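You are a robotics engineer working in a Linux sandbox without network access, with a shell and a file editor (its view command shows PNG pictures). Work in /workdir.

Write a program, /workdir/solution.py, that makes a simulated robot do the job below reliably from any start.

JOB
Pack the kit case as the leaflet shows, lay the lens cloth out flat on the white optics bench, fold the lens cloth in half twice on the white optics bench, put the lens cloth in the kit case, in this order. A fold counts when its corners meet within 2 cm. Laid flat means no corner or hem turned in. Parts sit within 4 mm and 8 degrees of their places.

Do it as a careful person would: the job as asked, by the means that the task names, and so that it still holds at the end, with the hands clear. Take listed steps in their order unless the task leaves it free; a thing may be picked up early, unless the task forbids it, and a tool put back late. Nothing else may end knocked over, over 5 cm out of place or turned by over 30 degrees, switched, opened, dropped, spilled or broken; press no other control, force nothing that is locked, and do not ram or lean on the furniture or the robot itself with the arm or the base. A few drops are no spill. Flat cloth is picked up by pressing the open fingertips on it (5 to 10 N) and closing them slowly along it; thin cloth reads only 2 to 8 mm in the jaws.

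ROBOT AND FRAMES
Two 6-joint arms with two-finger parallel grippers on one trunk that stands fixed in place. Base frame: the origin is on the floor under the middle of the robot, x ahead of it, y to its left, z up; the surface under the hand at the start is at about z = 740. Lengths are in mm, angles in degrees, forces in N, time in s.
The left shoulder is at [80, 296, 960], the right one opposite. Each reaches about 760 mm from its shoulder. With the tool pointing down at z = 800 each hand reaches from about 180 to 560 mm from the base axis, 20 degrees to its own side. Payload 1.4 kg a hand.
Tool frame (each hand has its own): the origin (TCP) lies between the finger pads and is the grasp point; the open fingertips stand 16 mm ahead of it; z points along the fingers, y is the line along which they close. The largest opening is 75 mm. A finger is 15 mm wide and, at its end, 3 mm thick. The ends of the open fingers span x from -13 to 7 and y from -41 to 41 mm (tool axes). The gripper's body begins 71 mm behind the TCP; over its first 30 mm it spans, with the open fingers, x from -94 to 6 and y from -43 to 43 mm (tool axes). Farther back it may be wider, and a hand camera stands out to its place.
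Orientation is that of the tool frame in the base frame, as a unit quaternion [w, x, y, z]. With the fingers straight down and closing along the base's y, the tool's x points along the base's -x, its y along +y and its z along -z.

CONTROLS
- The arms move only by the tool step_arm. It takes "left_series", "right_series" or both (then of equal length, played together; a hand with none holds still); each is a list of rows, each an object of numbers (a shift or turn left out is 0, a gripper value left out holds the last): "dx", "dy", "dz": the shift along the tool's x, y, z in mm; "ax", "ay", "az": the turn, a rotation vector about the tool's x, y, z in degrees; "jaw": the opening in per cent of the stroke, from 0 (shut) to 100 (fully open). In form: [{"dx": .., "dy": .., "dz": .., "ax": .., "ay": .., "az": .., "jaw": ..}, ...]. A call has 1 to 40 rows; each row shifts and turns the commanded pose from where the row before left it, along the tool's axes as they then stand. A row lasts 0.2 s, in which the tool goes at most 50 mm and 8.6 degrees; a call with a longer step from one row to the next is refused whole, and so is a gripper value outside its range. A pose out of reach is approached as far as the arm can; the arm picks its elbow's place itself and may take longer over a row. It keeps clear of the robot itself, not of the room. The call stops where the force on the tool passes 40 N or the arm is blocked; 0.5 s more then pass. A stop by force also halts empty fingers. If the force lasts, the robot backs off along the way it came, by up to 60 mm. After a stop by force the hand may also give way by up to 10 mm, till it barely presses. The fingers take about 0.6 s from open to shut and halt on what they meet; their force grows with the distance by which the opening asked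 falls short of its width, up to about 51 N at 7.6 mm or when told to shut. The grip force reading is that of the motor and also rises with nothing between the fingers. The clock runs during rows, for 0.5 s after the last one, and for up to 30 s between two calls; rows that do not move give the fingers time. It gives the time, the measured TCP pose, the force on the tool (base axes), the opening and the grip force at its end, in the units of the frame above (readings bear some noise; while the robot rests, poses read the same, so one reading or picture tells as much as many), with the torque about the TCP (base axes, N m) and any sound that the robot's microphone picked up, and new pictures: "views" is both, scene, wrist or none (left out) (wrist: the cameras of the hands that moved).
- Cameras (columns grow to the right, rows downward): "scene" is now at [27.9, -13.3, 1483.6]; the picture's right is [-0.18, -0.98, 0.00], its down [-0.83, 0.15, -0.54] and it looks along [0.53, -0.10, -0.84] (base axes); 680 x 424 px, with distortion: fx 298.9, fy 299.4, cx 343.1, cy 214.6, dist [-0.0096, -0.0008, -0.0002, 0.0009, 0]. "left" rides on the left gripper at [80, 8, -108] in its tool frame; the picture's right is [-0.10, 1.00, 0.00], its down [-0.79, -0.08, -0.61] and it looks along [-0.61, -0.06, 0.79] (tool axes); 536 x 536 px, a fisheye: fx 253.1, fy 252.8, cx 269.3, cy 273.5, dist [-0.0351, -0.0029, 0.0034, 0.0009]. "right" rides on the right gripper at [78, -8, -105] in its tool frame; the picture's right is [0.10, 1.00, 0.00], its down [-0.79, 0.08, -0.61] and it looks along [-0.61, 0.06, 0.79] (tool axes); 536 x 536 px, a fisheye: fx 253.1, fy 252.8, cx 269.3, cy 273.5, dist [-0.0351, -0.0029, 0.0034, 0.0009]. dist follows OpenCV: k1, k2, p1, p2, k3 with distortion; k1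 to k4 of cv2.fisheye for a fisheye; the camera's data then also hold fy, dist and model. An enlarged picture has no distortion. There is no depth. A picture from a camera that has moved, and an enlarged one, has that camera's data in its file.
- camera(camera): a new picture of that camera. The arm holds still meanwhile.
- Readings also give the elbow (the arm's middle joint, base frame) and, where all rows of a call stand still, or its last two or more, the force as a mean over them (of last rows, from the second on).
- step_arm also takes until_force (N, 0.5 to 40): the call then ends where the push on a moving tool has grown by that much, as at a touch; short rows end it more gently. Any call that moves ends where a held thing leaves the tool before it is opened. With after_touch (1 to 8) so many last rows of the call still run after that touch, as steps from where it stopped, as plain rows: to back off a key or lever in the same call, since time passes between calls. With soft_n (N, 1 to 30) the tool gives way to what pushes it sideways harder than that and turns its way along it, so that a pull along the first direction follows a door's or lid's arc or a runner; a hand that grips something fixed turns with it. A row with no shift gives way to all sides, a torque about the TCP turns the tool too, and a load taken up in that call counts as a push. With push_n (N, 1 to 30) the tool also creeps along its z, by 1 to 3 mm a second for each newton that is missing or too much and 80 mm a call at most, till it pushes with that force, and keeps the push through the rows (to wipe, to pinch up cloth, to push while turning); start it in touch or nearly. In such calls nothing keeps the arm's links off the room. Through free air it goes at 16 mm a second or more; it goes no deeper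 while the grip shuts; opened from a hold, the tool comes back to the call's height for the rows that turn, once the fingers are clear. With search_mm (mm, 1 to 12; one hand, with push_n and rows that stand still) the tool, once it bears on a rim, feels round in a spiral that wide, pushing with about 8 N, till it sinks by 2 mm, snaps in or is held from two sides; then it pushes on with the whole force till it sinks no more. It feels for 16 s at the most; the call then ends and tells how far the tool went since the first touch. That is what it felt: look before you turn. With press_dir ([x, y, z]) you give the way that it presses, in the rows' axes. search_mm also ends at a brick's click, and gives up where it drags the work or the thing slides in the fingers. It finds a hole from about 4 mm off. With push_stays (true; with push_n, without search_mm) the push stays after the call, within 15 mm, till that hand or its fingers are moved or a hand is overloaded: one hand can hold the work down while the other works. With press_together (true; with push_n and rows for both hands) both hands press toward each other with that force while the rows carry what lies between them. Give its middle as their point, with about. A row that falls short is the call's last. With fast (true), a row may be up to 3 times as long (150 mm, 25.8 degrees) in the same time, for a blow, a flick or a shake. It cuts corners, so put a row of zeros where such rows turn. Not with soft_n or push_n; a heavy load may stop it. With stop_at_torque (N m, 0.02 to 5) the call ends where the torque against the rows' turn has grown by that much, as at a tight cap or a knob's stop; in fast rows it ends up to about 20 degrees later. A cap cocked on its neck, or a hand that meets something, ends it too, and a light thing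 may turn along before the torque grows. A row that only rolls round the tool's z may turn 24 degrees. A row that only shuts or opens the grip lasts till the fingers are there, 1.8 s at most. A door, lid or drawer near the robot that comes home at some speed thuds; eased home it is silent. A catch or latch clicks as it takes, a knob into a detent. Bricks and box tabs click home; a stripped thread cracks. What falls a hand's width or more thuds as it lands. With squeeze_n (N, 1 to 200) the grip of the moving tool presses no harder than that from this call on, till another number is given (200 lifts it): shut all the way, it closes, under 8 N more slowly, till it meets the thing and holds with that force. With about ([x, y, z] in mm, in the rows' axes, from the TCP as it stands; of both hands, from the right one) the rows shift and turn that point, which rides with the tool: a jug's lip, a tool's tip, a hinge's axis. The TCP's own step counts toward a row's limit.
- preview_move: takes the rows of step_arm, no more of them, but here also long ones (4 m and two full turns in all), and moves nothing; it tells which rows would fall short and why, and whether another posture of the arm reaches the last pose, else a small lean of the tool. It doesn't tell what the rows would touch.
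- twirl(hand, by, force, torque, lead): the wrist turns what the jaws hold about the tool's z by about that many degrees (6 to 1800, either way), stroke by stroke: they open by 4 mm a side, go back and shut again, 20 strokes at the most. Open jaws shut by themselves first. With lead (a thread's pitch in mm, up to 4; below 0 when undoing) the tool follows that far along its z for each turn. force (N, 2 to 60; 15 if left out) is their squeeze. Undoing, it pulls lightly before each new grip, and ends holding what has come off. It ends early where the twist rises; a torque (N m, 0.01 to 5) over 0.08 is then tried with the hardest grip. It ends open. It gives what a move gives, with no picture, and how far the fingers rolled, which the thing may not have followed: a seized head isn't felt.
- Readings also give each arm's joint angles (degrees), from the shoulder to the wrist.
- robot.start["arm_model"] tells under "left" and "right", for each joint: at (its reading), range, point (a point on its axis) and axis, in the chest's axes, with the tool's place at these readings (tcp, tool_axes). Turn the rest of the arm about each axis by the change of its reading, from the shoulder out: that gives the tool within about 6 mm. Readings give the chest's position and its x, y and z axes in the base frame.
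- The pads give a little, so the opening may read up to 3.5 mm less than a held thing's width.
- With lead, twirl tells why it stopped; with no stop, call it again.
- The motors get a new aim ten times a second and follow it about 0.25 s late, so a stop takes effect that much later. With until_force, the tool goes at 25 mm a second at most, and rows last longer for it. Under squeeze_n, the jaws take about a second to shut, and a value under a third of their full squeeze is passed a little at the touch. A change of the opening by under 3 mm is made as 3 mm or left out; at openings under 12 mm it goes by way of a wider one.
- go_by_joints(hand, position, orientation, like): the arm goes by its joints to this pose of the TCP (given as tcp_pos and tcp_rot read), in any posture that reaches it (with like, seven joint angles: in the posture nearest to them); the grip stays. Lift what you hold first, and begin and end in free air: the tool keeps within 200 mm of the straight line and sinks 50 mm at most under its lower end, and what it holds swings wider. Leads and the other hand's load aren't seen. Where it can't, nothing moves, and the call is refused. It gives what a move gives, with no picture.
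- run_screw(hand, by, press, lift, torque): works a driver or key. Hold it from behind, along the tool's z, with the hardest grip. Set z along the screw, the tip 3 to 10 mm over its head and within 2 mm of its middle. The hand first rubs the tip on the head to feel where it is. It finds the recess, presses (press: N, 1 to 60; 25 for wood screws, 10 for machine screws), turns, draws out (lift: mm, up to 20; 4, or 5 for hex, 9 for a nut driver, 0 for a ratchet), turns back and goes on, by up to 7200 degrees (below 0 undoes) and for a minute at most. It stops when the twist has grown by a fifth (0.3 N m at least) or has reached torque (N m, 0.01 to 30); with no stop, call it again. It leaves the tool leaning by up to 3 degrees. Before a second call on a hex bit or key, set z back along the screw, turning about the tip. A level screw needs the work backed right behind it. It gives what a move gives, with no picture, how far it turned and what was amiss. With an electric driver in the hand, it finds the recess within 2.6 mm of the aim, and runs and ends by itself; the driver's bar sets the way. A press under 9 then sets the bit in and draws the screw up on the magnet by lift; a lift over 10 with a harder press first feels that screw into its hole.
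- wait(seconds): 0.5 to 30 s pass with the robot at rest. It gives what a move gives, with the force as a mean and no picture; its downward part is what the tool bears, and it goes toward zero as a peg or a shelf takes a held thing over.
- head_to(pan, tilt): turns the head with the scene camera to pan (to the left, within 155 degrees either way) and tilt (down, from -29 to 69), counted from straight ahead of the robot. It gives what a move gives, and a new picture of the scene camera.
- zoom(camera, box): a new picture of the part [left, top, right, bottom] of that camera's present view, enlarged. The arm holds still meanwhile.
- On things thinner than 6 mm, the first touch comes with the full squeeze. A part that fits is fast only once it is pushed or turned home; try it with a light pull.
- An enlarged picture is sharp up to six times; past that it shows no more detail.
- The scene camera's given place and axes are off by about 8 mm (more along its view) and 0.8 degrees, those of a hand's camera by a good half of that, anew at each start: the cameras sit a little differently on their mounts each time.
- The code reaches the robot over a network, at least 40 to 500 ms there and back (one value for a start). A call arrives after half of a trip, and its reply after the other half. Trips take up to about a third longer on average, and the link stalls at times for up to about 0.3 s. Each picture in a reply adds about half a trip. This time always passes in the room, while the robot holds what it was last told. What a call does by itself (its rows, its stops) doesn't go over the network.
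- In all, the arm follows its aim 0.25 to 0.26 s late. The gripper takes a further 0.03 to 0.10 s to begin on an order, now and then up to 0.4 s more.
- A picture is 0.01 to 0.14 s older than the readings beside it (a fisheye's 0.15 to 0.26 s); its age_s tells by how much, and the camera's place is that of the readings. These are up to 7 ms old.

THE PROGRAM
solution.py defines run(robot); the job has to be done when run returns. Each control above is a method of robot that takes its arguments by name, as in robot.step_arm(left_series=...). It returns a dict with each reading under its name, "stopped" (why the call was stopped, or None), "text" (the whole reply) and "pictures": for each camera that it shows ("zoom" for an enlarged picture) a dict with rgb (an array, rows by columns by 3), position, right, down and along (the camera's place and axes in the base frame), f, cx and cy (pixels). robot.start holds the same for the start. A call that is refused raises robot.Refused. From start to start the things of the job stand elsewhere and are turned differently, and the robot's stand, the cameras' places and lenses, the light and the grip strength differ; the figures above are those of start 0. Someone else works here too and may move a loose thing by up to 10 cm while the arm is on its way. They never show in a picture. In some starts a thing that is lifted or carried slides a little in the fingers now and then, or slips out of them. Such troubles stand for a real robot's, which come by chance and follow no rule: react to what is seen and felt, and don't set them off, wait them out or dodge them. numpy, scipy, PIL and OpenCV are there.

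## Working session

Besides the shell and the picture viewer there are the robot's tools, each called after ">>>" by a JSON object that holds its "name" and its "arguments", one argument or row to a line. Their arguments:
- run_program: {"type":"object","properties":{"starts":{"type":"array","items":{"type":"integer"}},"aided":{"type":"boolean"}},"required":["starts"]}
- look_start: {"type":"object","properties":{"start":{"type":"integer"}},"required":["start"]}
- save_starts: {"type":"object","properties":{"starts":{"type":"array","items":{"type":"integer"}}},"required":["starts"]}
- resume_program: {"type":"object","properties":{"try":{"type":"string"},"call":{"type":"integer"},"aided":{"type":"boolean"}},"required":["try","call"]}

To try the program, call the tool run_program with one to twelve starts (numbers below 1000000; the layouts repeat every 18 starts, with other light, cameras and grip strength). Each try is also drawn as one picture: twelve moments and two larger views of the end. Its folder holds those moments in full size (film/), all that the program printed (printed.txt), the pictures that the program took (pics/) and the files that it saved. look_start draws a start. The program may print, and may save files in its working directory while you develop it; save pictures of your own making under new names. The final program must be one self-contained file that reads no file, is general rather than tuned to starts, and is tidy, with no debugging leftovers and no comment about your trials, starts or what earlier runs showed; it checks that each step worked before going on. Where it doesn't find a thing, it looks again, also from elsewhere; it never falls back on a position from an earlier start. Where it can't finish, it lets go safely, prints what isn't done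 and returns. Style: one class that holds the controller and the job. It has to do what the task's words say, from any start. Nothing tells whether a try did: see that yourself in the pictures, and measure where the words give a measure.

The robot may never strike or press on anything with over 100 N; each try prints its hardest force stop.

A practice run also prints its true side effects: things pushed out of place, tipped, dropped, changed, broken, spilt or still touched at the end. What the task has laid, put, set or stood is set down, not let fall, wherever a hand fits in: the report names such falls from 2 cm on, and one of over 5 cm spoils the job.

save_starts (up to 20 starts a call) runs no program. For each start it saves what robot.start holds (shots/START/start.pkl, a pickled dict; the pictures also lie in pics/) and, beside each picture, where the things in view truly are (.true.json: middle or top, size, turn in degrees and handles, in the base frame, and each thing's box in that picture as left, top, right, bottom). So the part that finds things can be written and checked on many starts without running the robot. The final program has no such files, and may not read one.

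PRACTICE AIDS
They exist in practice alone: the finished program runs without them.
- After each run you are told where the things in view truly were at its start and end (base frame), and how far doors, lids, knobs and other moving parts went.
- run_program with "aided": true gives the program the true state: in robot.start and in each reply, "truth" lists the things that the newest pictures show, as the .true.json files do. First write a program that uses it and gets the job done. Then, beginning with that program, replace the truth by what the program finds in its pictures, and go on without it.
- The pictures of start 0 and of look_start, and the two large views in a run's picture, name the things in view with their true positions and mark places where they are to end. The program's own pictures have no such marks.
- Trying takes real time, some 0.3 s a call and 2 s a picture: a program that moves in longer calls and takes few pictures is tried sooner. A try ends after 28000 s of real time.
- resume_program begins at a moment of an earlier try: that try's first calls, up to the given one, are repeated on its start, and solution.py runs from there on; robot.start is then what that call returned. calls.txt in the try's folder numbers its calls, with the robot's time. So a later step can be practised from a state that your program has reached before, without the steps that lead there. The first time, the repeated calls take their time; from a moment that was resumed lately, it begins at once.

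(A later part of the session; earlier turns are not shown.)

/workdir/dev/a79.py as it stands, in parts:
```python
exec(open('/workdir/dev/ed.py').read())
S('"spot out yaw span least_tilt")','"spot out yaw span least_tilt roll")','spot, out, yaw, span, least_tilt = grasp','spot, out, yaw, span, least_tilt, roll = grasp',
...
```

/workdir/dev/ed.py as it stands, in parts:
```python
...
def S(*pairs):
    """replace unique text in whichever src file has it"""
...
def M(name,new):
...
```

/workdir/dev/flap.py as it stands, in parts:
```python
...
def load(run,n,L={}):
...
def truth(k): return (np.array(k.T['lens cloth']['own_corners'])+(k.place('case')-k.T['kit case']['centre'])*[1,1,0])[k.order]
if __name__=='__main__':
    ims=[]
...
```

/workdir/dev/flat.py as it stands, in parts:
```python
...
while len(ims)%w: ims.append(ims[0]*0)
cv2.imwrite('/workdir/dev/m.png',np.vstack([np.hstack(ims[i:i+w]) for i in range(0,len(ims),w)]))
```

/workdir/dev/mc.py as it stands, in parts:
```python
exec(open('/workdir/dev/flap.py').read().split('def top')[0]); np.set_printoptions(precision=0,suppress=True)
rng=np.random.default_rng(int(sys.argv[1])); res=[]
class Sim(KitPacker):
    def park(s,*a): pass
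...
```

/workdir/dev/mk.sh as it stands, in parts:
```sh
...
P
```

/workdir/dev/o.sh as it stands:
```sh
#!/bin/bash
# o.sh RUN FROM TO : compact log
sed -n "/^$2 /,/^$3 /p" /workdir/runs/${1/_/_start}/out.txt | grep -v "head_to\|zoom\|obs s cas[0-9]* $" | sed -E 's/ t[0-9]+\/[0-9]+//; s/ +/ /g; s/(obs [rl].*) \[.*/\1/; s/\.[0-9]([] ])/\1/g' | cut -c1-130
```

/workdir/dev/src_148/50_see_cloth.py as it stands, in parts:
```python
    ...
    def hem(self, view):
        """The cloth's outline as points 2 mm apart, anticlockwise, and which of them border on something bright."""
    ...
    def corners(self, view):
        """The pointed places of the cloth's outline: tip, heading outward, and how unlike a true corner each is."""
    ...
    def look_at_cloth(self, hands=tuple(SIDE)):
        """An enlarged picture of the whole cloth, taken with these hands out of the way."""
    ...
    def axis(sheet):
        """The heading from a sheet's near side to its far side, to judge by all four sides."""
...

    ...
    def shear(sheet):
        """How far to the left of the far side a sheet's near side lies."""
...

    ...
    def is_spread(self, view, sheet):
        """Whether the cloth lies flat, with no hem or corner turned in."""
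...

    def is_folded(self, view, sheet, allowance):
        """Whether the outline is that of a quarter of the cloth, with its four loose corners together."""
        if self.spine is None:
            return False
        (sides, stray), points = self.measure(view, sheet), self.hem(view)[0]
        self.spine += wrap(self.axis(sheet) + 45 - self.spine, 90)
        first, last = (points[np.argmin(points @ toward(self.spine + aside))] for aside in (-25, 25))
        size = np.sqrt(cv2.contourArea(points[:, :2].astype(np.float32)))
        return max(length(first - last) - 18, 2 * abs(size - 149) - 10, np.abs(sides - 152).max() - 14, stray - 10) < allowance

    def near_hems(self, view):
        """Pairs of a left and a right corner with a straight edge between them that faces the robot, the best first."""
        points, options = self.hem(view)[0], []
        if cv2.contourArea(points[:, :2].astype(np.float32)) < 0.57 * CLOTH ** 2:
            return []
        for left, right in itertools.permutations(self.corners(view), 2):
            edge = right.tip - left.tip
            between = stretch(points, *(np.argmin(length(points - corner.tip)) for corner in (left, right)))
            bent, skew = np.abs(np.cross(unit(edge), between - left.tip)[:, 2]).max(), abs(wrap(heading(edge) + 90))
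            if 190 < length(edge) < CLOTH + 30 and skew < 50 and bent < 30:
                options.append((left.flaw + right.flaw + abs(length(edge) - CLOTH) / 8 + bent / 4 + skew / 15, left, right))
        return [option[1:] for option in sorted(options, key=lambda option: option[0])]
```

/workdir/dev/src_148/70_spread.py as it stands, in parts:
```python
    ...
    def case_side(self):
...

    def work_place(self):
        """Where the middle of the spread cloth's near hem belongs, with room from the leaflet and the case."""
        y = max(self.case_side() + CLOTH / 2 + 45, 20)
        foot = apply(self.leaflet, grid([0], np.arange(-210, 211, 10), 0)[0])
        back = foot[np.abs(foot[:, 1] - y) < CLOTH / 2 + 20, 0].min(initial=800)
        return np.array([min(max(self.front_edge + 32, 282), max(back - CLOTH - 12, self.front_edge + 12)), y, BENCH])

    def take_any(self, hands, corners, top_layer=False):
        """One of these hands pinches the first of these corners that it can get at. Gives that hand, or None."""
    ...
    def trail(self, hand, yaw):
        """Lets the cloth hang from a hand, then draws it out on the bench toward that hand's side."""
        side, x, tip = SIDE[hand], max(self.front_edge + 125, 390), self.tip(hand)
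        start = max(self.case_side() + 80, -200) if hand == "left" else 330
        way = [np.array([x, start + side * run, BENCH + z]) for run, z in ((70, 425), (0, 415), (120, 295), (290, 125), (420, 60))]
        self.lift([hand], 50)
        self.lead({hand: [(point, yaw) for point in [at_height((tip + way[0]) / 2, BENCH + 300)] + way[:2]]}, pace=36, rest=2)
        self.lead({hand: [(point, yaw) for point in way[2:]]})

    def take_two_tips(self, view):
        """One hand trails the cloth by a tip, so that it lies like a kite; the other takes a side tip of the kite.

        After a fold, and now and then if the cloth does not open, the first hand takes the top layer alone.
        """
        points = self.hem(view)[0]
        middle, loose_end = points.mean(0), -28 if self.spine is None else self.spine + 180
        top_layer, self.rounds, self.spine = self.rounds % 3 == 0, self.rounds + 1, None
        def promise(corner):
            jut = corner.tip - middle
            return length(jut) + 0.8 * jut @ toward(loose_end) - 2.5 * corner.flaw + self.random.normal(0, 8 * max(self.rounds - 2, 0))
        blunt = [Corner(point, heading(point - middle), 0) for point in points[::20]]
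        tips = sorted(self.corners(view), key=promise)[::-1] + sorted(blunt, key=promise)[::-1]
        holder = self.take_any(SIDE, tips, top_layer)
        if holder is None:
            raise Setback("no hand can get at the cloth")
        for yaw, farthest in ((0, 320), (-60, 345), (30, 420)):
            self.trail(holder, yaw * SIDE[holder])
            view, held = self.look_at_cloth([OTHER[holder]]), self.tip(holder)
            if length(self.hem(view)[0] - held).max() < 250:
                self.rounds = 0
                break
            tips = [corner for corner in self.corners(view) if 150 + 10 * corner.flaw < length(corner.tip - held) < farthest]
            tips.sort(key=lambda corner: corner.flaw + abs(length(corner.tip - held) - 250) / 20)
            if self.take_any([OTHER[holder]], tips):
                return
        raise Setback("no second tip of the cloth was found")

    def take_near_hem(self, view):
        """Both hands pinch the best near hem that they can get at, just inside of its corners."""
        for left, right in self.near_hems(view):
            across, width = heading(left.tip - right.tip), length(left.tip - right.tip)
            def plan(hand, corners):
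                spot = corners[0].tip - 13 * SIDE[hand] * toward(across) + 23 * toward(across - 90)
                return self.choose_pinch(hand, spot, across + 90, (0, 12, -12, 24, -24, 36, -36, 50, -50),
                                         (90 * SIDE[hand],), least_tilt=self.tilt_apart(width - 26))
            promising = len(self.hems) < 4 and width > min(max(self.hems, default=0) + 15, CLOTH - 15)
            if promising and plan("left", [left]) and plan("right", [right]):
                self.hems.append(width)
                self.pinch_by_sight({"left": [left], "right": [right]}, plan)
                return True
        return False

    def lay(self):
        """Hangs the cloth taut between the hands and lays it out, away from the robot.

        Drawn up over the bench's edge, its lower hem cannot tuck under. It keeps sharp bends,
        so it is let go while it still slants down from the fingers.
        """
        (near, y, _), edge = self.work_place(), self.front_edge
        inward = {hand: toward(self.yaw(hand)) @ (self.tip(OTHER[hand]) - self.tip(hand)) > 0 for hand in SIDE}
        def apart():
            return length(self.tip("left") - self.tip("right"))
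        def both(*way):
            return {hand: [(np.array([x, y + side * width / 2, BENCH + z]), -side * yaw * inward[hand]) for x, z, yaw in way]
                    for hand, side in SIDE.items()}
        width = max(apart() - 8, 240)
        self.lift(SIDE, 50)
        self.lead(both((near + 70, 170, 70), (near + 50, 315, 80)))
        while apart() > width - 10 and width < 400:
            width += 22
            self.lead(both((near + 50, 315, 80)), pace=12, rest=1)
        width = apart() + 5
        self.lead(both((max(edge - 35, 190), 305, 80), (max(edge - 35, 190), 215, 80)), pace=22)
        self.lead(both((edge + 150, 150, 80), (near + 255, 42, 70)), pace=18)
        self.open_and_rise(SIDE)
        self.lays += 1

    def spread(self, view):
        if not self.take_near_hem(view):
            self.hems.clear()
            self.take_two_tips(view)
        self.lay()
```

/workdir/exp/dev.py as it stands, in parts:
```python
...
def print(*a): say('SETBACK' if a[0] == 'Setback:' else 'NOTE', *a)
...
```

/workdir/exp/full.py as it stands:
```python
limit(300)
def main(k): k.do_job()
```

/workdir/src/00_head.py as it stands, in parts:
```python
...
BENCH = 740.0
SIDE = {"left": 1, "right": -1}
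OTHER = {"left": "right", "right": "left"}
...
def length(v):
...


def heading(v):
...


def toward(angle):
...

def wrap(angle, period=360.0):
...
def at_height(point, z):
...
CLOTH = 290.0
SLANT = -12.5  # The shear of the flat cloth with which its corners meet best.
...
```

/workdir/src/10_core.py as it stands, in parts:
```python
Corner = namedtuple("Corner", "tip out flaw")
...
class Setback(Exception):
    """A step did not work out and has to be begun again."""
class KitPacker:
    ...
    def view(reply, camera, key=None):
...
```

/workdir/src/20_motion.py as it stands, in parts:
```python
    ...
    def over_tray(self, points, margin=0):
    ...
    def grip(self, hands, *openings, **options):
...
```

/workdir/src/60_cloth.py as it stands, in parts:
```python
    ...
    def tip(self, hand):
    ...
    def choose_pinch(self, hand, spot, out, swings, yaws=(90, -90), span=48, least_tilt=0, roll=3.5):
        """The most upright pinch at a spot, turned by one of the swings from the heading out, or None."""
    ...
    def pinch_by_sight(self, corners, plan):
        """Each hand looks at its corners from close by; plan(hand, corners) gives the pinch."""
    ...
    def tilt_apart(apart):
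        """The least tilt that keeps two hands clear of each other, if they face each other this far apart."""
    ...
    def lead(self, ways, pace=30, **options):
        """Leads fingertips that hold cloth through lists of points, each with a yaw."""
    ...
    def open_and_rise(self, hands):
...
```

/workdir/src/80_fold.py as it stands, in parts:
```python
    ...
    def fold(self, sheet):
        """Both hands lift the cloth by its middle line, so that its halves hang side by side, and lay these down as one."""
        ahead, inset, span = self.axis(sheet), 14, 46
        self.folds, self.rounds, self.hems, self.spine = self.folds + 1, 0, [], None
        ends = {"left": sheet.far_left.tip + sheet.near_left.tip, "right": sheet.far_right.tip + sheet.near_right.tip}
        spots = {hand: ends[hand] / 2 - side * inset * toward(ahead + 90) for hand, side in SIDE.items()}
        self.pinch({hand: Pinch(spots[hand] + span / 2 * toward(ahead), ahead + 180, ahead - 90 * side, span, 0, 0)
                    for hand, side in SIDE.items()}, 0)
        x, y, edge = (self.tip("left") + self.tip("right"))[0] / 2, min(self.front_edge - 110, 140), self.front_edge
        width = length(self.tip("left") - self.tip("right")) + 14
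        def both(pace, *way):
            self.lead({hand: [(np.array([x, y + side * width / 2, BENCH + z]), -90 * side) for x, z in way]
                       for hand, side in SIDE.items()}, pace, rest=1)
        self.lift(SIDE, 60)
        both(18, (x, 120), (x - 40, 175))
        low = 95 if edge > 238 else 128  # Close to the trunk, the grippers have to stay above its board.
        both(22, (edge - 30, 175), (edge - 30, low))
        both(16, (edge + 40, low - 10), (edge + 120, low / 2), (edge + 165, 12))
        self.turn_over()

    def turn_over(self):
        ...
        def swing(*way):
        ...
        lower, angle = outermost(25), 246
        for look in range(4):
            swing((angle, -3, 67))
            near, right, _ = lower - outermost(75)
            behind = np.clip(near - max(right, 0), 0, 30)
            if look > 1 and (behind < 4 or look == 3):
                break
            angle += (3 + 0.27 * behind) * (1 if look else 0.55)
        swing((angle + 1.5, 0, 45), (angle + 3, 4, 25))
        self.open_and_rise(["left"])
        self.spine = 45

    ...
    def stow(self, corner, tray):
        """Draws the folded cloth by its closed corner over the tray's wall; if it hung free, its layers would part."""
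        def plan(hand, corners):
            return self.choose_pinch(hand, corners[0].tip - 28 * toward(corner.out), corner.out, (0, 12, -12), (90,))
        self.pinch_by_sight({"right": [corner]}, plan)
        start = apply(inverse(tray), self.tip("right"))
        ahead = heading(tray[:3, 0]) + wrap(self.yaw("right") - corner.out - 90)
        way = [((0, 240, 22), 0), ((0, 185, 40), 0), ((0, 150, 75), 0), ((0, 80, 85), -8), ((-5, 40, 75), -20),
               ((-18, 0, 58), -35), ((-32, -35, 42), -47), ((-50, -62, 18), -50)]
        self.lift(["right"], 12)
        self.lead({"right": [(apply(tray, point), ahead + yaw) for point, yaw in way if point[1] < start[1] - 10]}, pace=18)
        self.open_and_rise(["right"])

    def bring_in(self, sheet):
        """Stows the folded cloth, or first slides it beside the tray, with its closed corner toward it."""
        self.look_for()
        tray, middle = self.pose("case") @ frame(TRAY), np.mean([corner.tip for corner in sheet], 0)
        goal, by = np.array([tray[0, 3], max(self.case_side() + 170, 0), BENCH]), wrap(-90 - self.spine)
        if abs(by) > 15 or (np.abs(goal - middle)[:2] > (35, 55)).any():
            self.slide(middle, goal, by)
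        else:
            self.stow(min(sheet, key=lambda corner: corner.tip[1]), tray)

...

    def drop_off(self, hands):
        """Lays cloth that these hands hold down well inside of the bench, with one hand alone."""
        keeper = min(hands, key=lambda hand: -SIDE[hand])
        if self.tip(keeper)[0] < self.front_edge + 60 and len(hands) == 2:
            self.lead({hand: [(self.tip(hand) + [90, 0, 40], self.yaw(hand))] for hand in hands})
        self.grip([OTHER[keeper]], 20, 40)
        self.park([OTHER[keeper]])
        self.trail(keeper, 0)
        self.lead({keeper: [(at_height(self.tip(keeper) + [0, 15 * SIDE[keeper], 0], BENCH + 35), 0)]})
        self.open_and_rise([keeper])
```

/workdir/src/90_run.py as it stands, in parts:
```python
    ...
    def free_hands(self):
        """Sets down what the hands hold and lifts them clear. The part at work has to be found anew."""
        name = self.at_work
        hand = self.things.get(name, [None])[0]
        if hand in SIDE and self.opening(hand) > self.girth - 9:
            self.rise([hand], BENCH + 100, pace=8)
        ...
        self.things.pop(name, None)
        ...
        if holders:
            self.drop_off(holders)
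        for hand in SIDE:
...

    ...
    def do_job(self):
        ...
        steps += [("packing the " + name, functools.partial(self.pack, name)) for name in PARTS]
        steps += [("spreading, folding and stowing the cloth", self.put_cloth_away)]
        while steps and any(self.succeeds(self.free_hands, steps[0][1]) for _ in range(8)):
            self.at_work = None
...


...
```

```bash
cd /workdir && sed -n 1,75p src/00_head.py; grep -n "def __init__" -A22 src/10_core.py; cat dev/ed.py
```

```text
"""Packs the vision kit, then spreads the lens cloth, folds it twice and stows it in the case.

The arms' readings are off by degrees, so one Kalman filter holds the errors of arms and cameras
together with the poses of all things. It is fed with outlines seen in the pictures.
Lengths are in mm and angles in degrees, joint angles in radians. Poses are 4 x 4 matrices.
"""
import functools
import itertools
from collections import namedtuple

import cv2
import numpy as np
from scipy import ndimage

BENCH = 740.0
SIDE = {"left": 1, "right": -1}
OTHER = {"left": "right", "right": "left"}
UP = np.array([0.0, 0.0, 1.0])


def unit(v):
    v = np.asarray(v, float)
    return v / (np.linalg.norm(v, axis=-1, keepdims=True) + 1e-12)


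def length(v):
    return np.linalg.norm(v, axis=-1)


def heading(v):
    return np.degrees(np.arctan2(v[1], v[0]))


def toward(angle):
    return np.array([np.cos(np.radians(angle)), np.sin(np.radians(angle)), 0.0])


def wrap(angle, period=360.0):
    return (angle + period / 2) % period - period / 2


def crossing(a, along_a, b, along_b):
    """Where two level lines meet."""
    return a + along_a * np.cross(b - a, along_b)[2] / (np.cross(along_a, along_b)[2] + 1e-9)


def line_through(points):
    """A point on, and the direction of, the level line that fits these points best."""
    dx, dy, x, y = cv2.fitLine(points[:, :2].astype(np.float32), cv2.DIST_L1, 0, 0.01, 0.01).ravel()
    return np.array([x, y, points[0, 2]]), np.array([dx, dy, 0.0])


def stretch(loop, first, last):
    """The points of a closed outline from one index on to another."""
    return np.roll(loop, -first, 0)[:max((last - first) % len(loop), 8)]


def at_height(point, z):
    return np.array([point[0], point[1], z], float)


def turn(vector):
    return cv2.Rodrigues(np.radians(np.asarray(vector, float)))[0]


def turn_vector(matrix):
    return np.degrees(cv2.Rodrigues(np.ascontiguousarray(matrix))[0].ravel())


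def frame(position=(0, 0, 0), axes=None):
    pose = np.eye(4)
    pose[:3, 3] = position
    if axes is not None:
        pose[:3, :3] = axes
    return pose
12:    def __init__(self, robot):
13-        self.robot = robot
14-        self.reply = robot.start
15-        self.random = np.random.default_rng(0)
16-        self.mean, self.cov, self.slots = np.zeros(0), np.zeros((0, 0)), {}
17-        self.things, self.handled, self.clicked = {}, set(), set()
18-        self.leaflet = self.front_edge = self.at_work = self.girth = None
19-        self.lays, self.folds, self.rounds, self.hems, self.spine = 0, 0, 1, [], None
20-        self.aim = {hand: self.read_pose(hand) for hand in SIDE}
21-        self.traces = {}
22-        self.posture = {hand: joints(hand, self.aim[hand]) for hand in SIDE}
23-        self.scene = self.view(robot.start, "scene")
24-        self.reset("scene mount", [6, 6, 10, 0.6, 0.6, 0.6])
25-        for hand in SIDE:
26-            self.reset(hand + " mount", [3, 3, 5, 0.4, 0.4, 0.4])
27-            self.reset(hand + " zero", [1.5, 1.5, 2.5, 2.5, 2.5, 1.5])
28-            self.reset(hand + " gain", [0.6, 1, 1, 1, 0.6, 0.3])
29-            self.reset(hand + " base", [10, 6, 5, 0.4, 0.8, 0.2])
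30-            self.reset(hand + " play", self.PLAY)
31-
32-    # ------------------------------------------------------------------ calls and pictures
33-
34-    def call(self, control, **arguments):
def sub(f,*pairs):
    p='/workdir/src/'+f if not f.startswith('/') else f; s=open(p).read()
    for a,b in zip(pairs[::2],pairs[1::2]):
        assert s.count(a)==1,(s.count(a),a[:80]); s=s.replace(a,b)
    open(p,'w').write(s)
def meth(f,name,new):
    """replace a whole def (method or function) by new text"""
    import re
    p='/workdir/src/'+f if not f.startswith('/') else f; s=open(p).read()
    m=re.search(r'^( *)(@staticmethod\n *)?def %s\('%name,s,re.M); ind=m.group(1)
    e=re.compile(r'\n\n+(?= {0,%d}\S)'%len(ind)).search(s,m.end())
    end=e.start() if e else len(s.rstrip('\n'))
    s=s[:m.start()]+new.strip('\n')+s[end:] if new.strip() else s[:m.start()]+s[e.end() if e else len(s):]
    open(p,'w').write(s)
import glob
def S(*pairs):
    """replace unique text in whichever src file has it"""
    for a,b in zip(pairs[::2],pairs[1::2]):
        fs=[f for f in glob.glob('/workdir/src/[0-9]*.py') if a in open(f).read()]; assert len(fs)==1,(fs,a[:80]); sub(fs[0],a,b)
def M(name,new):
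    fs=[f for f in glob.glob('/workdir/src/[0-9]*.py') if 'def %s('%name in open(f).read()]; assert len(fs)==1,(fs,name); meth(fs[0],name,new)
```

```bash
cd /workdir && cat > dev/nh.py <<'E'
exec(open('/workdir/dev/flap.py').read().split("if __name")[0])
for a in sys.argv[1:]:
    run,n=a.split('@'); k,e=load(run.replace('_','_start'),int(n)); v=k.view(e['r'],'scene','zoom'); P=k.hem(v)[0]
    print(a,'area %.2f'%(cv2.contourArea(P[:,:2].astype(np.float32))/CLOTH**2),'case %.0f edge %.0f'%(k.case_side(),k.front_edge),'hems',np.round(k.hems))
    for l,r in k.near_hems(v)[:2]:
        across,width=heading(l.tip-r.tip),length(l.tip-r.tip)
        def plan(hand,c):
            spot = c.tip - 13 * SIDE[hand] * toward(across) + 23 * toward(across - 90)
            return k.choose_pinch(hand, spot, across + 90, (0, 12, -12, 24, -24, 36, -36, 50, -50),(90 * SIDE[hand],), least_tilt=k.tilt_apart(width - 26))
        print('  ',l.tip[:2],r.tip[:2],'w %.0f'%width,bool(plan('left',l)),bool(plan('right',r)))
E
sed -i 's/< 0.57 \* CLOTH/< 0.45 * CLOTH/' src/50_see_cloth.py; python3 dev/nh.py 148_100@142 148_100@167 148_99@141 148_99@174 148_99@206 148_90@128 148_90@184 148_90@210 148_97@241 148_97@267 148_91@192 148_91@215; grep -E "CLOTH (175|192|215)" runs/148_start91/out.txt;  dev/o.sh 148_99 141 150 | grep -E "SETB|NOTE"
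```

```text
148_100@142 area 0.83 case -103 edge 254 hems []
   [317. 175.] [ 380. -108.] w 291 True False
148_100@167 area 0.54 case -103 edge 254 hems []
   [401. 210.] [436. -75.] w 288 True True
148_99@141 area 0.83 case -189 edge 243 hems []
   [299.  73.] [ 391. -203.] w 290 True False
148_99@174 area 0.52 case -189 edge 243 hems []
148_99@206 area 0.69 case -189 edge 243 hems []
148_90@128 area 0.48 case -93 edge 263 hems []
   [364. 129.] [520. -57.] w 243 True True
   [364. 129.] [551. -51.] w 260 True True
148_90@184 area 0.41 case -93 edge 263 hems []
148_90@210 area 0.51 case -93 edge 263 hems []
   [576. 270.] [389.  98.] w 253 True True
   [551. 265.] [389.  98.] w 232 True True
148_97@241 area 0.74 case -144 edge 305 hems []
148_97@267 area 0.57 case -144 edge 305 hems []
148_91@192 area 1.02 case -248 edge 315 hems [234. 296. 292. 295.]
   [360. 170.] [ 364. -124.] w 295 True True
148_91@215 area 0.92 case -248 edge 315 hems []
   [369. 182.] [ 353. -111.] w 293 True True
CLOTH 175 open 0.98 sides [283 273 283 287] z [ 1 25  1  9] seen [288 294 294 294] 6 [ 4 19  2  6] x 338..643
CLOTH 192 open 0.98 sides [285 293 288 288] z [ 1 18  1  1] seen [302 296 299 293] 10 [ 4  3  6 10] x 361..667
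CLOTH 215 open 0.90 sides [289 243 285 236] z [10 11  3 13] seen [265 293 260 294] 3 [1 4 9 0] x 350..630
NOTE folds None
NOTE land r [ 0 -0 2]
```

```bash
cd /workdir && dev/o.sh 148_91 192 226 | grep -E "SETB|NOTE|STEP|CLOTH|stop|force" | cut -c1-110; grep -h SETBACK runs/14[478]_*/out.txt | sort | uniq -c | sort -rn
```

```text
CLOTH 192 open 0.98 sides [285 293 288 288] z [ 1 18 1 1] seen [302 296 299 293] 10 [ 4 3 6 10] x 361..667
NOTE folds None
STEP 192 spread
NOTE sight [ 0. -3.] -0 f1
NOTE sight [-1. -2.] -2 f2
NOTE land l [ 1. -1 0. ] r [0 2 0]
NOTE land l [-0 -0 0. ]
NOTE pinch 204 l [382 154 742] yaw -89 tilt 2 op 2 r [ 382 -110 745] yaw 91 tilt 3 op 1.8
CLOTH 215 open 0.90 sides [289 243 285 236] z [10 11 3 13] seen [265 293 260 294] 3 [1 4 9 0] x 350..630
NOTE folds None
STEP 215 spread
NOTE land r [1 1 3]
NOTE pinch 220 r [ 598 -112 746] yaw 41 tilt 21 op 2.8
CLOTH 225 open 0.45 sides [203 200 175 164] z [ 1 18 14 72] x 348..533
     13 SETBACK Setback: no second tip of the cloth was found
      8 SETBACK Setback: the move was stopped: out of reach
      6 SETBACK Setback: the lens cap is not where it was
      6 SETBACK Setback: no hand can grasp the camera
      4 SETBACK Setback: the lens is not where it was
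      3 SETBACK Setback: not found: lens cap
      2 SETBACK Setback: the camera is not where it was
      2 SETBACK Setback: a hand was stopped on its way down to the cloth
      1 SETBACK Setback: the move was stopped: stopped in row 8 (right hand): the held thing left the tool; the commanded pose is now the measured one
      1 SETBACK Setback: the move was stopped: stopped in row 7 (right hand): the held thing left the tool; the commanded pose is now the measured one
      1 SETBACK Setback: the move was stopped: stopped in row 3 (right hand): the held thing left the tool; the commanded pose is now the measured one
      1 SETBACK Setback: the move was stopped: stopped in row 3 (left hand): the held thing left the tool; the commanded pose is now the measured one
      1 SETBACK Setback: the move was stopped: stopped in row 2 (left hand): the held thing left the tool; the commanded pose is now the measured one
      1 SETBACK Setback: the move was stopped: stopped in row 13 (right hand): the held thing left the tool; the commanded pose is now the measured one
      1 SETBACK Setback: the move was stopped: stopped in row 10 (right hand): the held thing left the tool; the commanded pose is now the measured one
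      1 SETBACK Setback: the lens or the case is not as expected
      1 SETBACK Setback: the lens cap is not in its seat
      1 SETBACK Setback: the dust cap or the case is not as expected
      1 SETBACK          forced
```

```bash
cd /workdir && cp -r src dev/src_152 && cat > /tmp/p.py <<'E'
exec(open('/workdir/dev/ed.py').read())
M('take_two_tips','''
    def take_one_tip(self, view, top_layer):
        """A hand pinches the tip that is most likely a loose corner. Gives that hand."""
        points = self.hem(view)[0]
        middle, doubt = points.mean(0), np.clip(8 * (self.rounds - 3), 0, 40)
        def promise(corner):
            jut = corner.tip - middle
            return 0.6 * length(jut) + 0.8 * jut @ toward(self.loose_end) - 5 * corner.flaw + self.random.normal(0, doubt)
        blunt = [Corner(point, heading(point - middle), 0) for point in points[::20]]
        holder = self.take_any(SIDE, sorted(self.corners(view), key=promise)[::-1] + sorted(blunt, key=promise)[::-1], top_layer)
        if holder is None:
            raise Setback("no hand can get at the cloth")
        return holder

    def take_two_tips(self, view):
        """One hand trails the cloth by a tip, so that it lies like a kite; the other takes a side tip of the kite.

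        If the cloth is doubled, and now and then if it does not open, the first hand takes the top layer alone.
        """
        top_layer, self.rounds, self.spine = self.rounds % 3 == 0, self.rounds + 1, None
        holder = self.take_one_tip(view, top_layer)
        for yaw, farthest in ((0, 320), (-60, 345), (30, 420)):
            self.trail(holder, yaw * SIDE[holder])
            view, held = self.look_at_cloth([OTHER[holder]]), self.tip(holder)
            if length(self.hem(view)[0] - held).max() < 250:
                self.rounds += 0 if top_layer else -self.rounds % 3
                break
            tips = [corner for corner in self.corners(view) if 150 + 10 * corner.flaw < length(corner.tip - held) < farthest]
            tips.sort(key=lambda corner: corner.flaw + abs(length(corner.tip - held) - 250) / 20)
            if self.take_any([OTHER[holder]], tips):
                return True
        self.put_down(holder)
        return False
''')
M('take_near_hem','''
    def take_near_hem(self, view):
        """Both hands pinch the best near hem that they can get at, as long as laying the cloth out by it opens it."""
        openness = area(self.hem(view)[0]) / CLOTH ** 2
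        if len(self.openness) > 5 or openness < min(max(self.openness, default=0.43) + 0.04, 0.85):
            return False
        self.openness.append(openness)
        for left, right in self.near_hems(view):
            across, width = heading(left.tip - right.tip), length(left.tip - right.tip)
            def plan(hand, corners):
                spot = corners[0].tip - 13 * SIDE[hand] * toward(across) + 23 * toward(across - 90)
                return self.choose_pinch(hand, spot, across + 90, (0, 12, -12, 24, -24, 36, -36, 50, -50),
                                         (90 * SIDE[hand],), least_tilt=self.tilt_apart(width - 26))
            if plan("left", [left]) and plan("right", [right]):
                self.pinch_by_sight({"left": [left], "right": [right]}, plan)
                return True
        return False
''')
M('spread','''
    def spread(self, view):
        if self.take_near_hem(view):
            return self.lay(self.work_place(45))
        self.openness = []
        if self.take_two_tips(view):
            self.lay(self.work_place(105))  # Held by any two tips, the cloth may come to lie askew.
''')
M('drop_off','''
    def drop_off(self, hands):
        """Lays cloth that these hands hold down well inside of the bench, with one hand alone."""
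        keeper = min(hands, key=lambda hand: -SIDE[hand])
        if self.tip(keeper)[0] < self.front_edge + 60 and len(hands) == 2:
            self.lead({hand: [(self.tip(hand) + [90, 0, 40], self.yaw(hand))] for hand in hands})
        self.grip([OTHER[keeper]], 20, 40)
        self.park([OTHER[keeper]])
        self.trail(keeper, 0)
        self.put_down(keeper)
''')
S('''        self.lead({hand: [(point, yaw) for point in way[2:]]})
''','''        self.lead({hand: [(point, yaw) for point in way[2:]]})
        self.loose_end = -90 * side

    def put_down(self, hand):
        self.lead({hand: [(at_height(self.tip(hand) + [0, 15 * SIDE[hand], 0], BENCH + 35), self.yaw(hand))]})
        self.open_and_rise([hand])
''',
'def work_place(self):','def work_place(self, room):','CLOTH / 2 + 45, 20)','CLOTH / 2 + room, 20)',
'    def lay(self):','    def lay(self, place):','(near, y, _), edge = self.work_place(), self.front_edge','(near, y, _), edge = place, self.front_edge',
'        self.lays += 1\n','        self.lays, self.loose_end = self.lays + 1, 180\n',
'''        if cv2.contourArea(points[:, :2].astype(np.float32)) < 0.45 * CLOTH ** 2:
            return []
''','',
'np.sqrt(cv2.contourArea(points[:, :2].astype(np.float32)))','np.sqrt(area(points))',
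'def stretch(loop','''def area(loop):
    return cv2.contourArea(loop[:, :2].astype(np.float32))


def stretch(loop''',
'self.lays, self.folds, self.rounds, self.hems, self.spine = 0, 0, 1, [], None','self.lays, self.folds, self.rounds, self.openness, self.loose_end, self.spine = 0, 0, 1, [], -30, None',
'self.folds, self.rounds, self.hems, self.spine = self.folds + 1, 0, [], None','self.folds, self.rounds, self.openness, self.spine = self.folds + 1, 0, [], None',
'        self.spine += wrap(self.axis(sheet) + 45 - self.spine, 90)\n','        self.spine += wrap(self.axis(sheet) + 45 - self.spine, 90)\n        self.loose_end = self.spine + 180\n')
E
python3 /tmp/p.py; grep -n "work_place\|self.hems" src/*.py; cat dev/padv.py dev/pads.py
```

```text
src/70_spread.py:7:    def work_place(self, room):
src/70_spread.py:118:            return self.lay(self.work_place(45))
src/70_spread.py:121:            self.lay(self.work_place(105))  # Held by any two tips, the cloth may come to lie askew.
exec(open('/workdir/dev/flap.py').read().split("if __name")[0])
import os
for d in sorted(sum([glob.glob('/workdir/runs/%s*'%a) for a in sys.argv[1:]],[])):
    run=os.path.basename(d)
    for m in re.finditer(r'^CLOTH (\d+) open 0\.(2[4-9]|3[0-2]).* seen',open(d+'/out.txt').read(),re.M):
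        n=int(m.group(1)); k,e=load(run,n)
        if not hasattr(k,'order'): continue
        c=truth(k); mx=length(c[:,None]-c).max()
        if mx>70: continue
        v=k.view(e['r'],'scene','zoom'); P=k.hem(v)[0]; sh=k.sheet(v); mid=np.mean([q.tip for q in sh],0); out=heading(c.mean(0)-mid); out+=wrap(k.axis(sh)+45-out,90)
        A=np.array([toward(out-45),toward(out+45),UP]); r=(c-c[3])@A.T
        print('%s@%d max %.0f'%(run.replace('start',''),n,mx),' '.join('(%3.0f %3.0f %2.0f)'%tuple(x) for x in r[:3]),'z0 %.0f'%(c[3,2]-740),'out %.0f'%out,'T'*int(k.over_tray(P,20)))
exec(open('/workdir/dev/flap.py').read().split("if __name")[0])
import os
rows=[]
for d in sorted(sum([glob.glob('/workdir/runs/%s*'%a) for a in sys.argv[1:]],[])):
    run=os.path.basename(d)
    for m in re.finditer(r'^CLOTH (\d+) open 0\.(2[4-9]|3[0-2]).* seen',open(d+'/out.txt').read(),re.M):
        n=int(m.group(1)); k,e=load(run,n)
        if not hasattr(k,'order'): continue
        c=truth(k); mx=length(c[:,None]-c).max()
        if mx>70: continue
        v=k.view(e['r'],'scene','zoom'); P=k.hem(v)[0]; sh=k.sheet(v); mid=np.mean([q.tip for q in sh],0); out=heading(c.mean(0)-mid); out+=wrap(k.axis(sh)+45-out,90)
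        ex=lambda a:P[np.argmax(P@toward(out+a))]; sides,stray=k.measure(v,sh); i=np.argmin([abs(wrap(q.out-out)) for q in sh]); sides=np.roll(sides,2-i)
        rows.append((mx,'%s@%d max %.0f | d25 %.0f d35 %.0f | sides %s stray %.0f flaw %.0f root %.1f %s'%(run.replace('start',''),n,mx,length(ex(25)-ex(-25)),length(ex(35)-ex(-35)),sides,stray,sh[i].flaw,cv2.contourArea(P[:,:2].astype(np.float32))**.5,'T'*int(k.over_tray(P,20)))))
for r in sorted(rows): print(r[1])
```

```bash
cd /workdir && python3 dev/pads.py 144 147 148 | grep -v "T$" | awk '$3<30' | cut -c1-100; python3 dev/padv.py 144 147 148 | awk '$3<26' | cut -c1-90
```

```text
147_81@264 max 11 | d25 11 d35 12 | sides [152. 146. 147. 151.] stray 2 flaw 5 root 148.3 
148_93@259 max 12 | d25 2 d35 2 | sides [146. 147. 155. 148.] stray 2 flaw 1 root 150.3 
148_93@270 max 12 | d25 2 d35 4 | sides [148. 151. 147. 146.] stray 3 flaw 1 root 149.2 
148_96@210 max 13 | d25 2 d35 2 | sides [150. 152. 149. 148.] stray 1 flaw 1 root 149.7 
147_81@253 max 13 | d25 10 d35 13 | sides [149. 140. 158. 151.] stray 2 flaw 5 root 150.1 
148_96@199 max 13 | d25 0 d35 16 | sides [149. 146. 159. 148.] stray 1 flaw 3 root 150.7 
147_85@204 max 14 | d25 2 d35 2 | sides [156. 146. 148. 147.] stray 5 flaw 0 root 149.1 
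147_85@215 max 14 | d25 0 d35 3 | sides [154. 149. 148. 147.] stray 4 flaw 1 root 149.4 
147_87@162 max 14 | d25 2 d35 2 | sides [150. 147. 151. 146.] stray 2 flaw 0 root 149.7 
147_85@193 max 15 | d25 2 d35 7 | sides [149. 141. 158. 147.] stray 3 flaw 2 root 150.1 
148_98@215 max 16 | d25 7 d35 7 | sides [148. 148. 146. 147.] stray 3 flaw 4 root 149.3 
147_76@221 max 16 | d25 2 d35 2 | sides [153. 148. 150. 147.] stray 3 flaw 2 root 148.8 
147_76@210 max 17 | d25 4 d35 4 | sides [150. 145. 158. 147.] stray 1 flaw 2 root 150.6 
147_76@232 max 17 | d25 2 d35 2 | sides [151. 149. 150. 148.] stray 2 flaw 2 root 149.2 
147_81@175 max 17 | d25 18 d35 21 | sides [152. 151. 151. 149.] stray 2 flaw 7 root 151.6 
148_98@226 max 17 | d25 19 d35 20 | sides [150. 151. 156. 145.] stray 4 flaw 10 root 149.3 
147_73@200 max 19 | d25 20 d35 23 | sides [151. 150. 153. 150.] stray 3 flaw 9 root 149.8 
147_73@189 max 19 | d25 11 d35 13 | sides [152. 149. 155. 151.] stray 3 flaw 7 root 150.7 
147_73@211 max 19 | d25 11 d35 22 | sides [150. 153. 151. 150.] stray 2 flaw 8 root 150.5 
148_94@214 max 20 | d25 20 d35 22 | sides [152. 145. 155. 150.] stray 1 flaw 12 root 150.1 
147_80@199 max 21 | d25 24 d35 24 | sides [153. 158. 154. 151.] stray 4 flaw 13 root 152.5 
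147_80@210 max 21 | d25 24 d35 25 | sides [152. 160. 153. 151.] stray 3 flaw 13 root 152.8 
147_80@188 max 21 | d25 20 d35 20 | sides [153. 157. 145. 149.] stray 2 flaw 10 root 151.7 
147_84@193 max 22 | d25 24 d35 24 | sides [153. 155. 157. 146.] stray 1 flaw 14 root 152.6 
144_56@181 max 22 | d25 26 d35 31 | sides [149. 150. 157. 148.] stray 3 flaw 17 root 149.7 
144_54@212 max 23 | d25 23 d35 25 | sides [148. 151. 156. 148.] stray 2 flaw 10 root 150.1 
144_60@171 max 23 | d25 26 d35 32 | sides [148. 150. 155. 148.] stray 3 flaw 15 root 149.7 
144_55@211 max 24 | d25 26 d35 26 | sides [150. 160. 150. 136.] stray 7 flaw 10 root 151.1 
144_71@259 max 24 | d25 23 d35 25 | sides [150. 149. 157. 147.] stray 4 flaw 10 root 149.3 
144_59@164 max 25 | d25 25 d35 25 | sides [149. 153. 157. 146.] stray 4 flaw 14 root 149.9 
148_91@295 max 26 | d25 30 d35 30 | sides [155. 151. 162. 149.] stray 3 flaw 11 root 153.3 
144_55@179 max 27 | d25 2 d35 28 | sides [149. 153. 158. 148.] stray 5 flaw 10 root 149.2 
147_88@289 max 28 | d25 2 d35 3 | sides [144. 144. 169. 154.] stray 2 flaw 5 root 152.8 
144_57@167 max 28 | d25 28 d35 28 | sides [145. 159. 158. 150.] stray 6 flaw 19 root 150.9 
144_65@199 max 29 | d25 30 d35 33 | sides [150. 157. 147. 148.] stray 3 flaw 13 root 151.1 
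144_54@212 max 23 ( 12 -18  6) (  8 -19  4) (  1   2  1) z0 1 out -136 
144_55@211 max 24 (  2 -13 -2) ( 21 -12 -1) (  6  -7  1) z0 3 out -181 
144_56@181 max 22 ( 20  -8  5) ( 15  -6  0) (  9   8  9) z0 9 out -137 
144_59@164 max 25 ( 22  -7  6) ( 13  -7  1) (  9  14  5) z0 9 out -135 
144_60@171 max 23 ( 18 -10  6) ( 12  -9  2) (  6  10  8) z0 9 out -135 
144_71@259 max 24 ( 11 -21  4) (  8 -22  3) ( -1   0  5) z0 3 out -134 
147_73@189 max 19 ( -0  -7  8) ( -5  10  1) (  0   2  2) z0 1 out -133 
147_73@200 max 19 (  1  -8  8) ( -4   9  1) (  0   1  2) z0 1 out 75 
147_73@211 max 19 (  1  -7  8) ( -4  10  1) (  1   2  2) z0 1 out 91 
147_73@226 max 18 ( -6  -6  8) (-13   5 11) ( -1  -1  2) z0 12 out 64 T
147_76@210 max 17 ( -9   2  6) (-16   4  4) ( -1   3  6) z0 1 out -132 
147_76@221 max 16 ( -8   2  6) (-15   4  4) ( -1   3  5) z0 1 out 74 
147_76@232 max 17 ( -8   2  6) (-16   4  4) ( -1   3  6) z0 1 out 91 
147_76@247 max 17 (-13   2  6) (-15   7  5) ( -2   1  9) z0 5 out 51 T
147_80@188 max 21 ( -3  -2 13) (-10  15  3) (  0   0  2) z0 1 out -136 
147_80@199 max 21 ( -1  -2 13) ( -9  14  3) ( -0  -1  2) z0 1 out 74 
147_80@210 max 21 ( -1  -1 13) ( -9  15  3) (  0   0  2) z0 1 out 90 
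147_80@225 max 24 ( -1  -2  6) (-18   5 14) ( -0  -1  1) z0 14 out 61 T
147_81@175 max 17 ( -0   3  9) ( -6  16  2) ( -2   3  1) z0 1 out -136 
147_81@253 max 13 ( -4  10  3) (-10   9  1) (  0   5  3) z0 4 out -132 
147_81@264 max 11 ( -4   4  5) ( -9   7  1) ( -0   4  3) z0 4 out 78 
147_81@279 max 18 ( -9   2 14) (-13   4 11) ( -4   1  8) z0 19 out 62 T
147_84@193 max 22 ( -6  -2  5) (-14  16  5) ( -3  -1  2) z0 1 out -132 
147_85@193 max 15 ( -6  -2 11) (-12  -4  7) ( -1   5  5) z0 2 out -132 
147_85@204 max 14 ( -5  -2 10) (-11  -5  7) ( -1   4  5) z0 2 out 74 
147_85@215 max 14 ( -5  -1 11) (-11  -4  7) ( -1   5  4) z0 2 out 90 
147_85@230 max 21 (-13   4 16) (-14   0 13) ( -1   4  5) z0 6 out 54 T
147_87@162 max 14 ( -1   0 13) ( -5  -1  5) (  3   7  1) z0 1 out -134 
148_93@259 max 12 ( -7   3  6) (-10   2  5) (  1   4  1) z0 1 out -132 
148_93@270 max 12 ( -4  -1  4) ( -9   2  5) (  2   4  1) z0 1 out 89 
148_93@285 max 12 ( -3   0  3) (-11   4  2) ( -1   0  3) z0 20 out 66 T
148_94@214 max 20 (-10  12 12) (-15  13  4) ( -1   1  4) z0 1 out -132 
148_96@199 max 13 ( -9   4  9) (-10   5  0) (  1   7  3) z0 7 out -131 
148_96@210 max 13 ( -8   0 10) ( -9   5  1) (  1   7  4) z0 6 out 87 
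148_96@225 max 12 ( -5  -2  9) ( -8   7  1) (  1   6  4) z0 11 out 50 T
148_98@215 max 16 ( -2  -5 12) ( -8 -10  6) ( -4   5  3) z0 1 out -134 
148_98@226 max 17 (  2  -9 12) ( -6 -10  5) ( -4   5  4) z0 1 out 90 
148_98@247 max 22 (  3 -17 12) ( -8 -10  4) ( -6   1  3) z0 7 out 56 T
```

```bash
cd /workdir && python3 dev/pads.py 141 144 147 148 | grep "T$" | cut -c1-100; cat dev/flat.py; cat > dev/tray.py <<'E'
exec(open('/workdir/dev/flap.py').read().split("if __name")[0])
ims=[]
for a in sys.argv[1:]:
    run,n=a.split('@'); k,e=load(run.replace('_','_start'),int(n)); v=k.view(e['r'],'scene','zoom'); im=cv2.resize(v['rgb'][...,::-1],(400,400*v['rgb'].shape[0]//v['rgb'].shape[1])); im=np.vstack([im,np.zeros((400,400,3),np.uint8)])[:300].copy()
    cv2.putText(im,a,(5,20),0,.6,(255,0,0),2); ims.append(im)
while len(ims)%4: ims.append(ims[0]*0)
cv2.imwrite('/workdir/dev/m.png',np.vstack([np.hstack(ims[i:i+4]) for i in range(0,len(ims),4)]))
E
python3 dev/tray.py 147_73@226 147_76@247 147_80@225 147_81@279 147_85@230 148_93@285 148_96@225 148_98@247
```

```text
141_45@224 max 9 | d25 9 d35 12 | sides [158. 155. 157. 150.] stray 6 flaw 6 root 152.5 T
148_96@225 max 12 | d25 2 d35 24 | sides [147. 154. 149. 154.] stray 2 flaw 4 root 151.0 T
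148_93@285 max 12 | d25 49 d35 53 | sides [148. 132. 135. 155.] stray 11 flaw 2 root 147.1 T
141_46@250 max 16 | d25 6 d35 15 | sides [156. 157. 151. 149.] stray 6 flaw 5 root 151.4 T
141_38@223 max 17 | d25 18 d35 18 | sides [153. 168. 155. 153.] stray 5 flaw 11 root 153.7 T
147_76@247 max 17 | d25 2 d35 19 | sides [146. 155. 157. 149.] stray 5 flaw 7 root 152.1 T
141_36@229 max 18 | d25 20 d35 20 | sides [146. 157. 151. 144.] stray 8 flaw 14 root 150.4 T
147_73@226 max 18 | d25 2 d35 43 | sides [149. 142. 115. 155.] stray 17 flaw 3 root 144.8 T
147_81@279 max 18 | d25 4 d35 53 | sides [151. 133. 117. 158.] stray 15 flaw 1 root 145.5 T
147_85@230 max 21 | d25 2 d35 9 | sides [149. 153. 159. 153.] stray 3 flaw 2 root 154.0 T
148_98@247 max 22 | d25 2 d35 32 | sides [144. 163. 160. 154.] stray 3 flaw 11 root 153.9 T
147_80@225 max 24 | d25 6 d35 79 | sides [149. 137. 146. 153.] stray 15 flaw 0 root 149.1 T
exec(open('/workdir/dev/flap.py').read().split("if __name")[0])
ims=[]
for a in sys.argv[1:]:
    run,n=a.split('@'); k,e=load(run.replace('_','_start'),int(n)); v=k.view(e['r'],'scene','zoom'); P=k.hem(v)[0]; at=(P.min(0)+P.max(0))/2
    im,px=top(k,v,at,400/(np.ptp(P,axis=0).max()+25))
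    c=np.array(k.T['lens cloth']['own_corners'])+(k.place('case')-k.T['kit case']['centre'])*[1,1,0]
    for p in c: cv2.circle(im,px(k.on_level(v,k.project(v,p),742)),3,(255,0,0),-1)
    cv2.putText(im,a,(120,200),0,.6,(255,0,0),2); ims.append(im)
w=min(len(ims),4)
while len(ims)%w: ims.append(ims[0]*0)
cv2.imwrite('/workdir/dev/m.png',np.vstack([np.hstack(ims[i:i+w]) for i in range(0,len(ims),w)]))
```

View /workdir/dev/m.png

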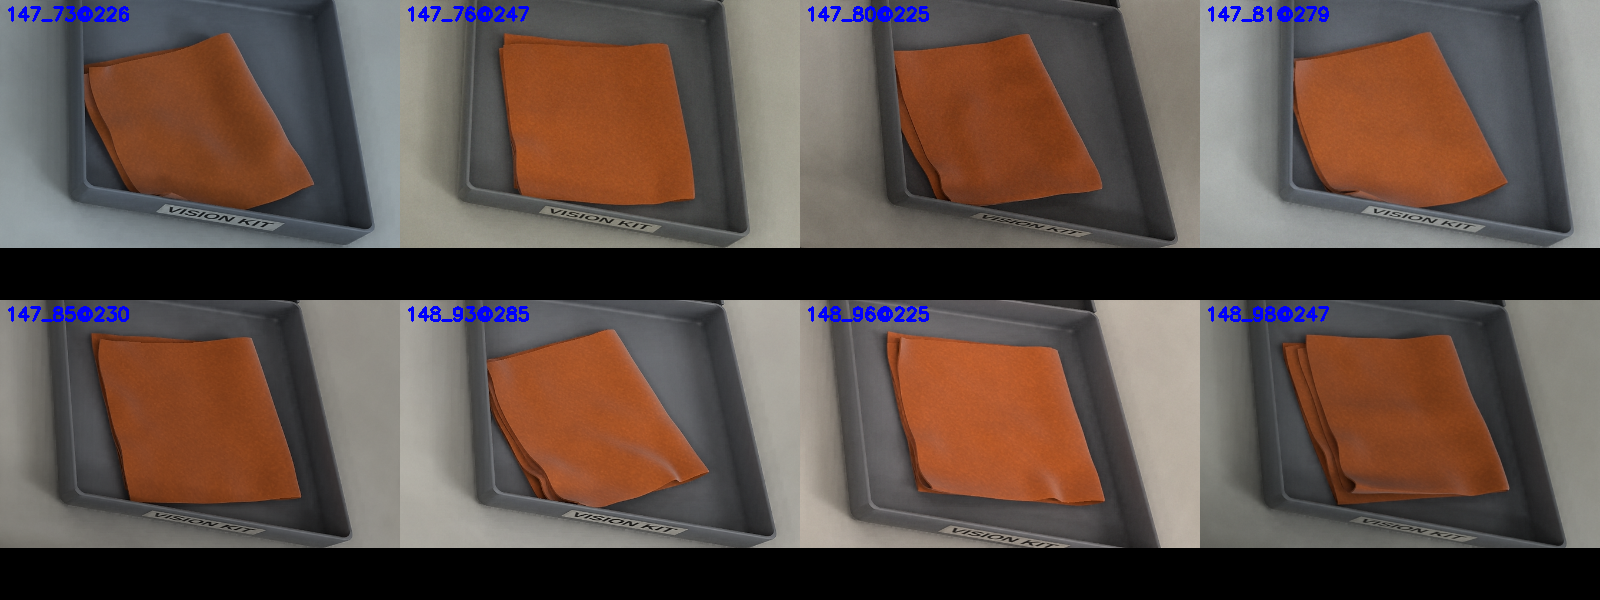

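```bash
cd /workdir && cat > /tmp/p.py <<'E'
exec(open('/workdir/dev/ed.py').read())
S('''((0, 80, 85), -8), ((-5, 40, 75), -20),
               ((-18, 0, 58), -35), ((-32, -35, 42), -47), ((-50, -62, 18), -50)]''','''((12, 80, 85), -8), ((10, 40, 75), -20),
               ((-2, 0, 58), -35), ((-17, -38, 42), -47), ((-35, -70, 18), -50)]''',
'[((0, 240, 22), 0), ((0, 185, 40), 0), ((0, 150, 75), 0)','[((12, 240, 22), 0), ((12, 185, 40), 0), ((12, 150, 75), 0)',
'np.array([tray[0, 3], max(self.case_side() + 170, 0), BENCH])','np.array([tray[0, 3] + 12, max(self.case_side() + 170, 0), BENCH])',
'        if abs(by) > 15 or (np.abs(goal - middle)[:2] > (35, 55)).any():','        if middle[1] > self.case_side() + 70 and (abs(by) > 15 or (np.abs(goal - middle)[:2] > (35, 55)).any()):',
'for point, yaw in way if point[1] < start[1] - 10]','for point, yaw in way if point[1] < max(start[1] - 10, -30)]',
'swing((angle + 1.5, 0, 45), (angle + 3, 4, 25))','swing((angle + 2, 0, 45), (angle + 4, 4, 25))',
'self.traces = {}\n        self.posture','self.traces, self.steps = {}, []\n        self.posture')
M('put_cloth_away','''
    def next_step(self, view):
        """The step that the cloth's state calls for, or None if it lies folded in the tray."""
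        points, sheet = self.hem(view)[0], self.sheet(view)
        def just_did(step, times=1):
            return self.steps[-times:] == [step] * times
        if just_did("bring_in") and self.over_tray(points, 8) and abs(np.sqrt(area(points)) - 150) < 8:
            return None
        if self.is_folded(view, sheet, self.steps.count("fold") - 1 + 7 * just_did("bring_in")) and not just_did("bring_in", 7):
            return "bring_in"
        if self.is_spread(view, sheet) and not just_did("fold", 2):
            return "fold" if abs(self.shear(sheet) - SLANT) < 5 or just_did("slant", 2) else "slant"
        return "spread"

    def put_cloth_away(self):
        """Looks at the cloth after every step, so that a step which failed is made good."""
        while len(self.steps) < 60:
            view = self.look_at_cloth()
            step = self.next_step(view)
            if step is None:
                return
            self.steps.append(step)
            getattr(self, step)(view if step == "spread" else self.sheet(view))
        raise Setback("the cloth does not stay in shape")
''')
S('self.folds, self.rounds, self.openness, self.spine = self.folds + 1, 0, [], None','self.rounds, self.openness, self.spine = 0, [], None',
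'self.lays, self.folds, self.rounds, self.openness, self.loose_end, self.spine = 0, 0, 1,','self.lays, self.rounds, self.openness, self.loose_end, self.spine = 0, 1,')
E
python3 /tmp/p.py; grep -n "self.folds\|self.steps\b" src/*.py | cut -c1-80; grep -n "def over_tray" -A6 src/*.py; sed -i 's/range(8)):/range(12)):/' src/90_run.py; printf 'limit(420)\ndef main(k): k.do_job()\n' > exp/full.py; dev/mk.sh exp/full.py
```

```text
src/10_core.py:21:        self.traces, self.steps = {}, []
src/80_fold.py:117:            return self.steps[-times:] == [step] * times
src/80_fold.py:120:        if self.is_folded(view, sheet, self.steps.count("fold
src/80_fold.py:128:        while len(self.steps) < 60:
src/80_fold.py:133:            self.steps.append(step)
src/20_motion.py:39:    def over_tray(self, points, margin=0):
src/20_motion.py-40-        return np.abs(apply(inverse(self.pose("case")), points) - TRAY)[..., :2].max() < 107 + margin
src/20_motion.py-41-
src/20_motion.py-42-    def ground(self, points):
src/20_motion.py-43-        """The places under these points: on the bench, on the tray's floor or on the foam."""
src/20_motion.py-44-        local = apply(inverse(self.pose("case")), points)[..., :2]
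src/20_motion.py-45-        in_case = outside_box(local, *SHAPES["case"][0][[0, -1], :2]) < 0
loads; unknown: []
```

```bash
cd /workdir; ls runs | tail -2; dev/mk.sh exp/full.py; tail -3 solution.py
```

```text
151_start101
152_start95
loads; unknown: []
Dev.best_guess=_bg
limit(420)
def main(k): k.do_job()
```

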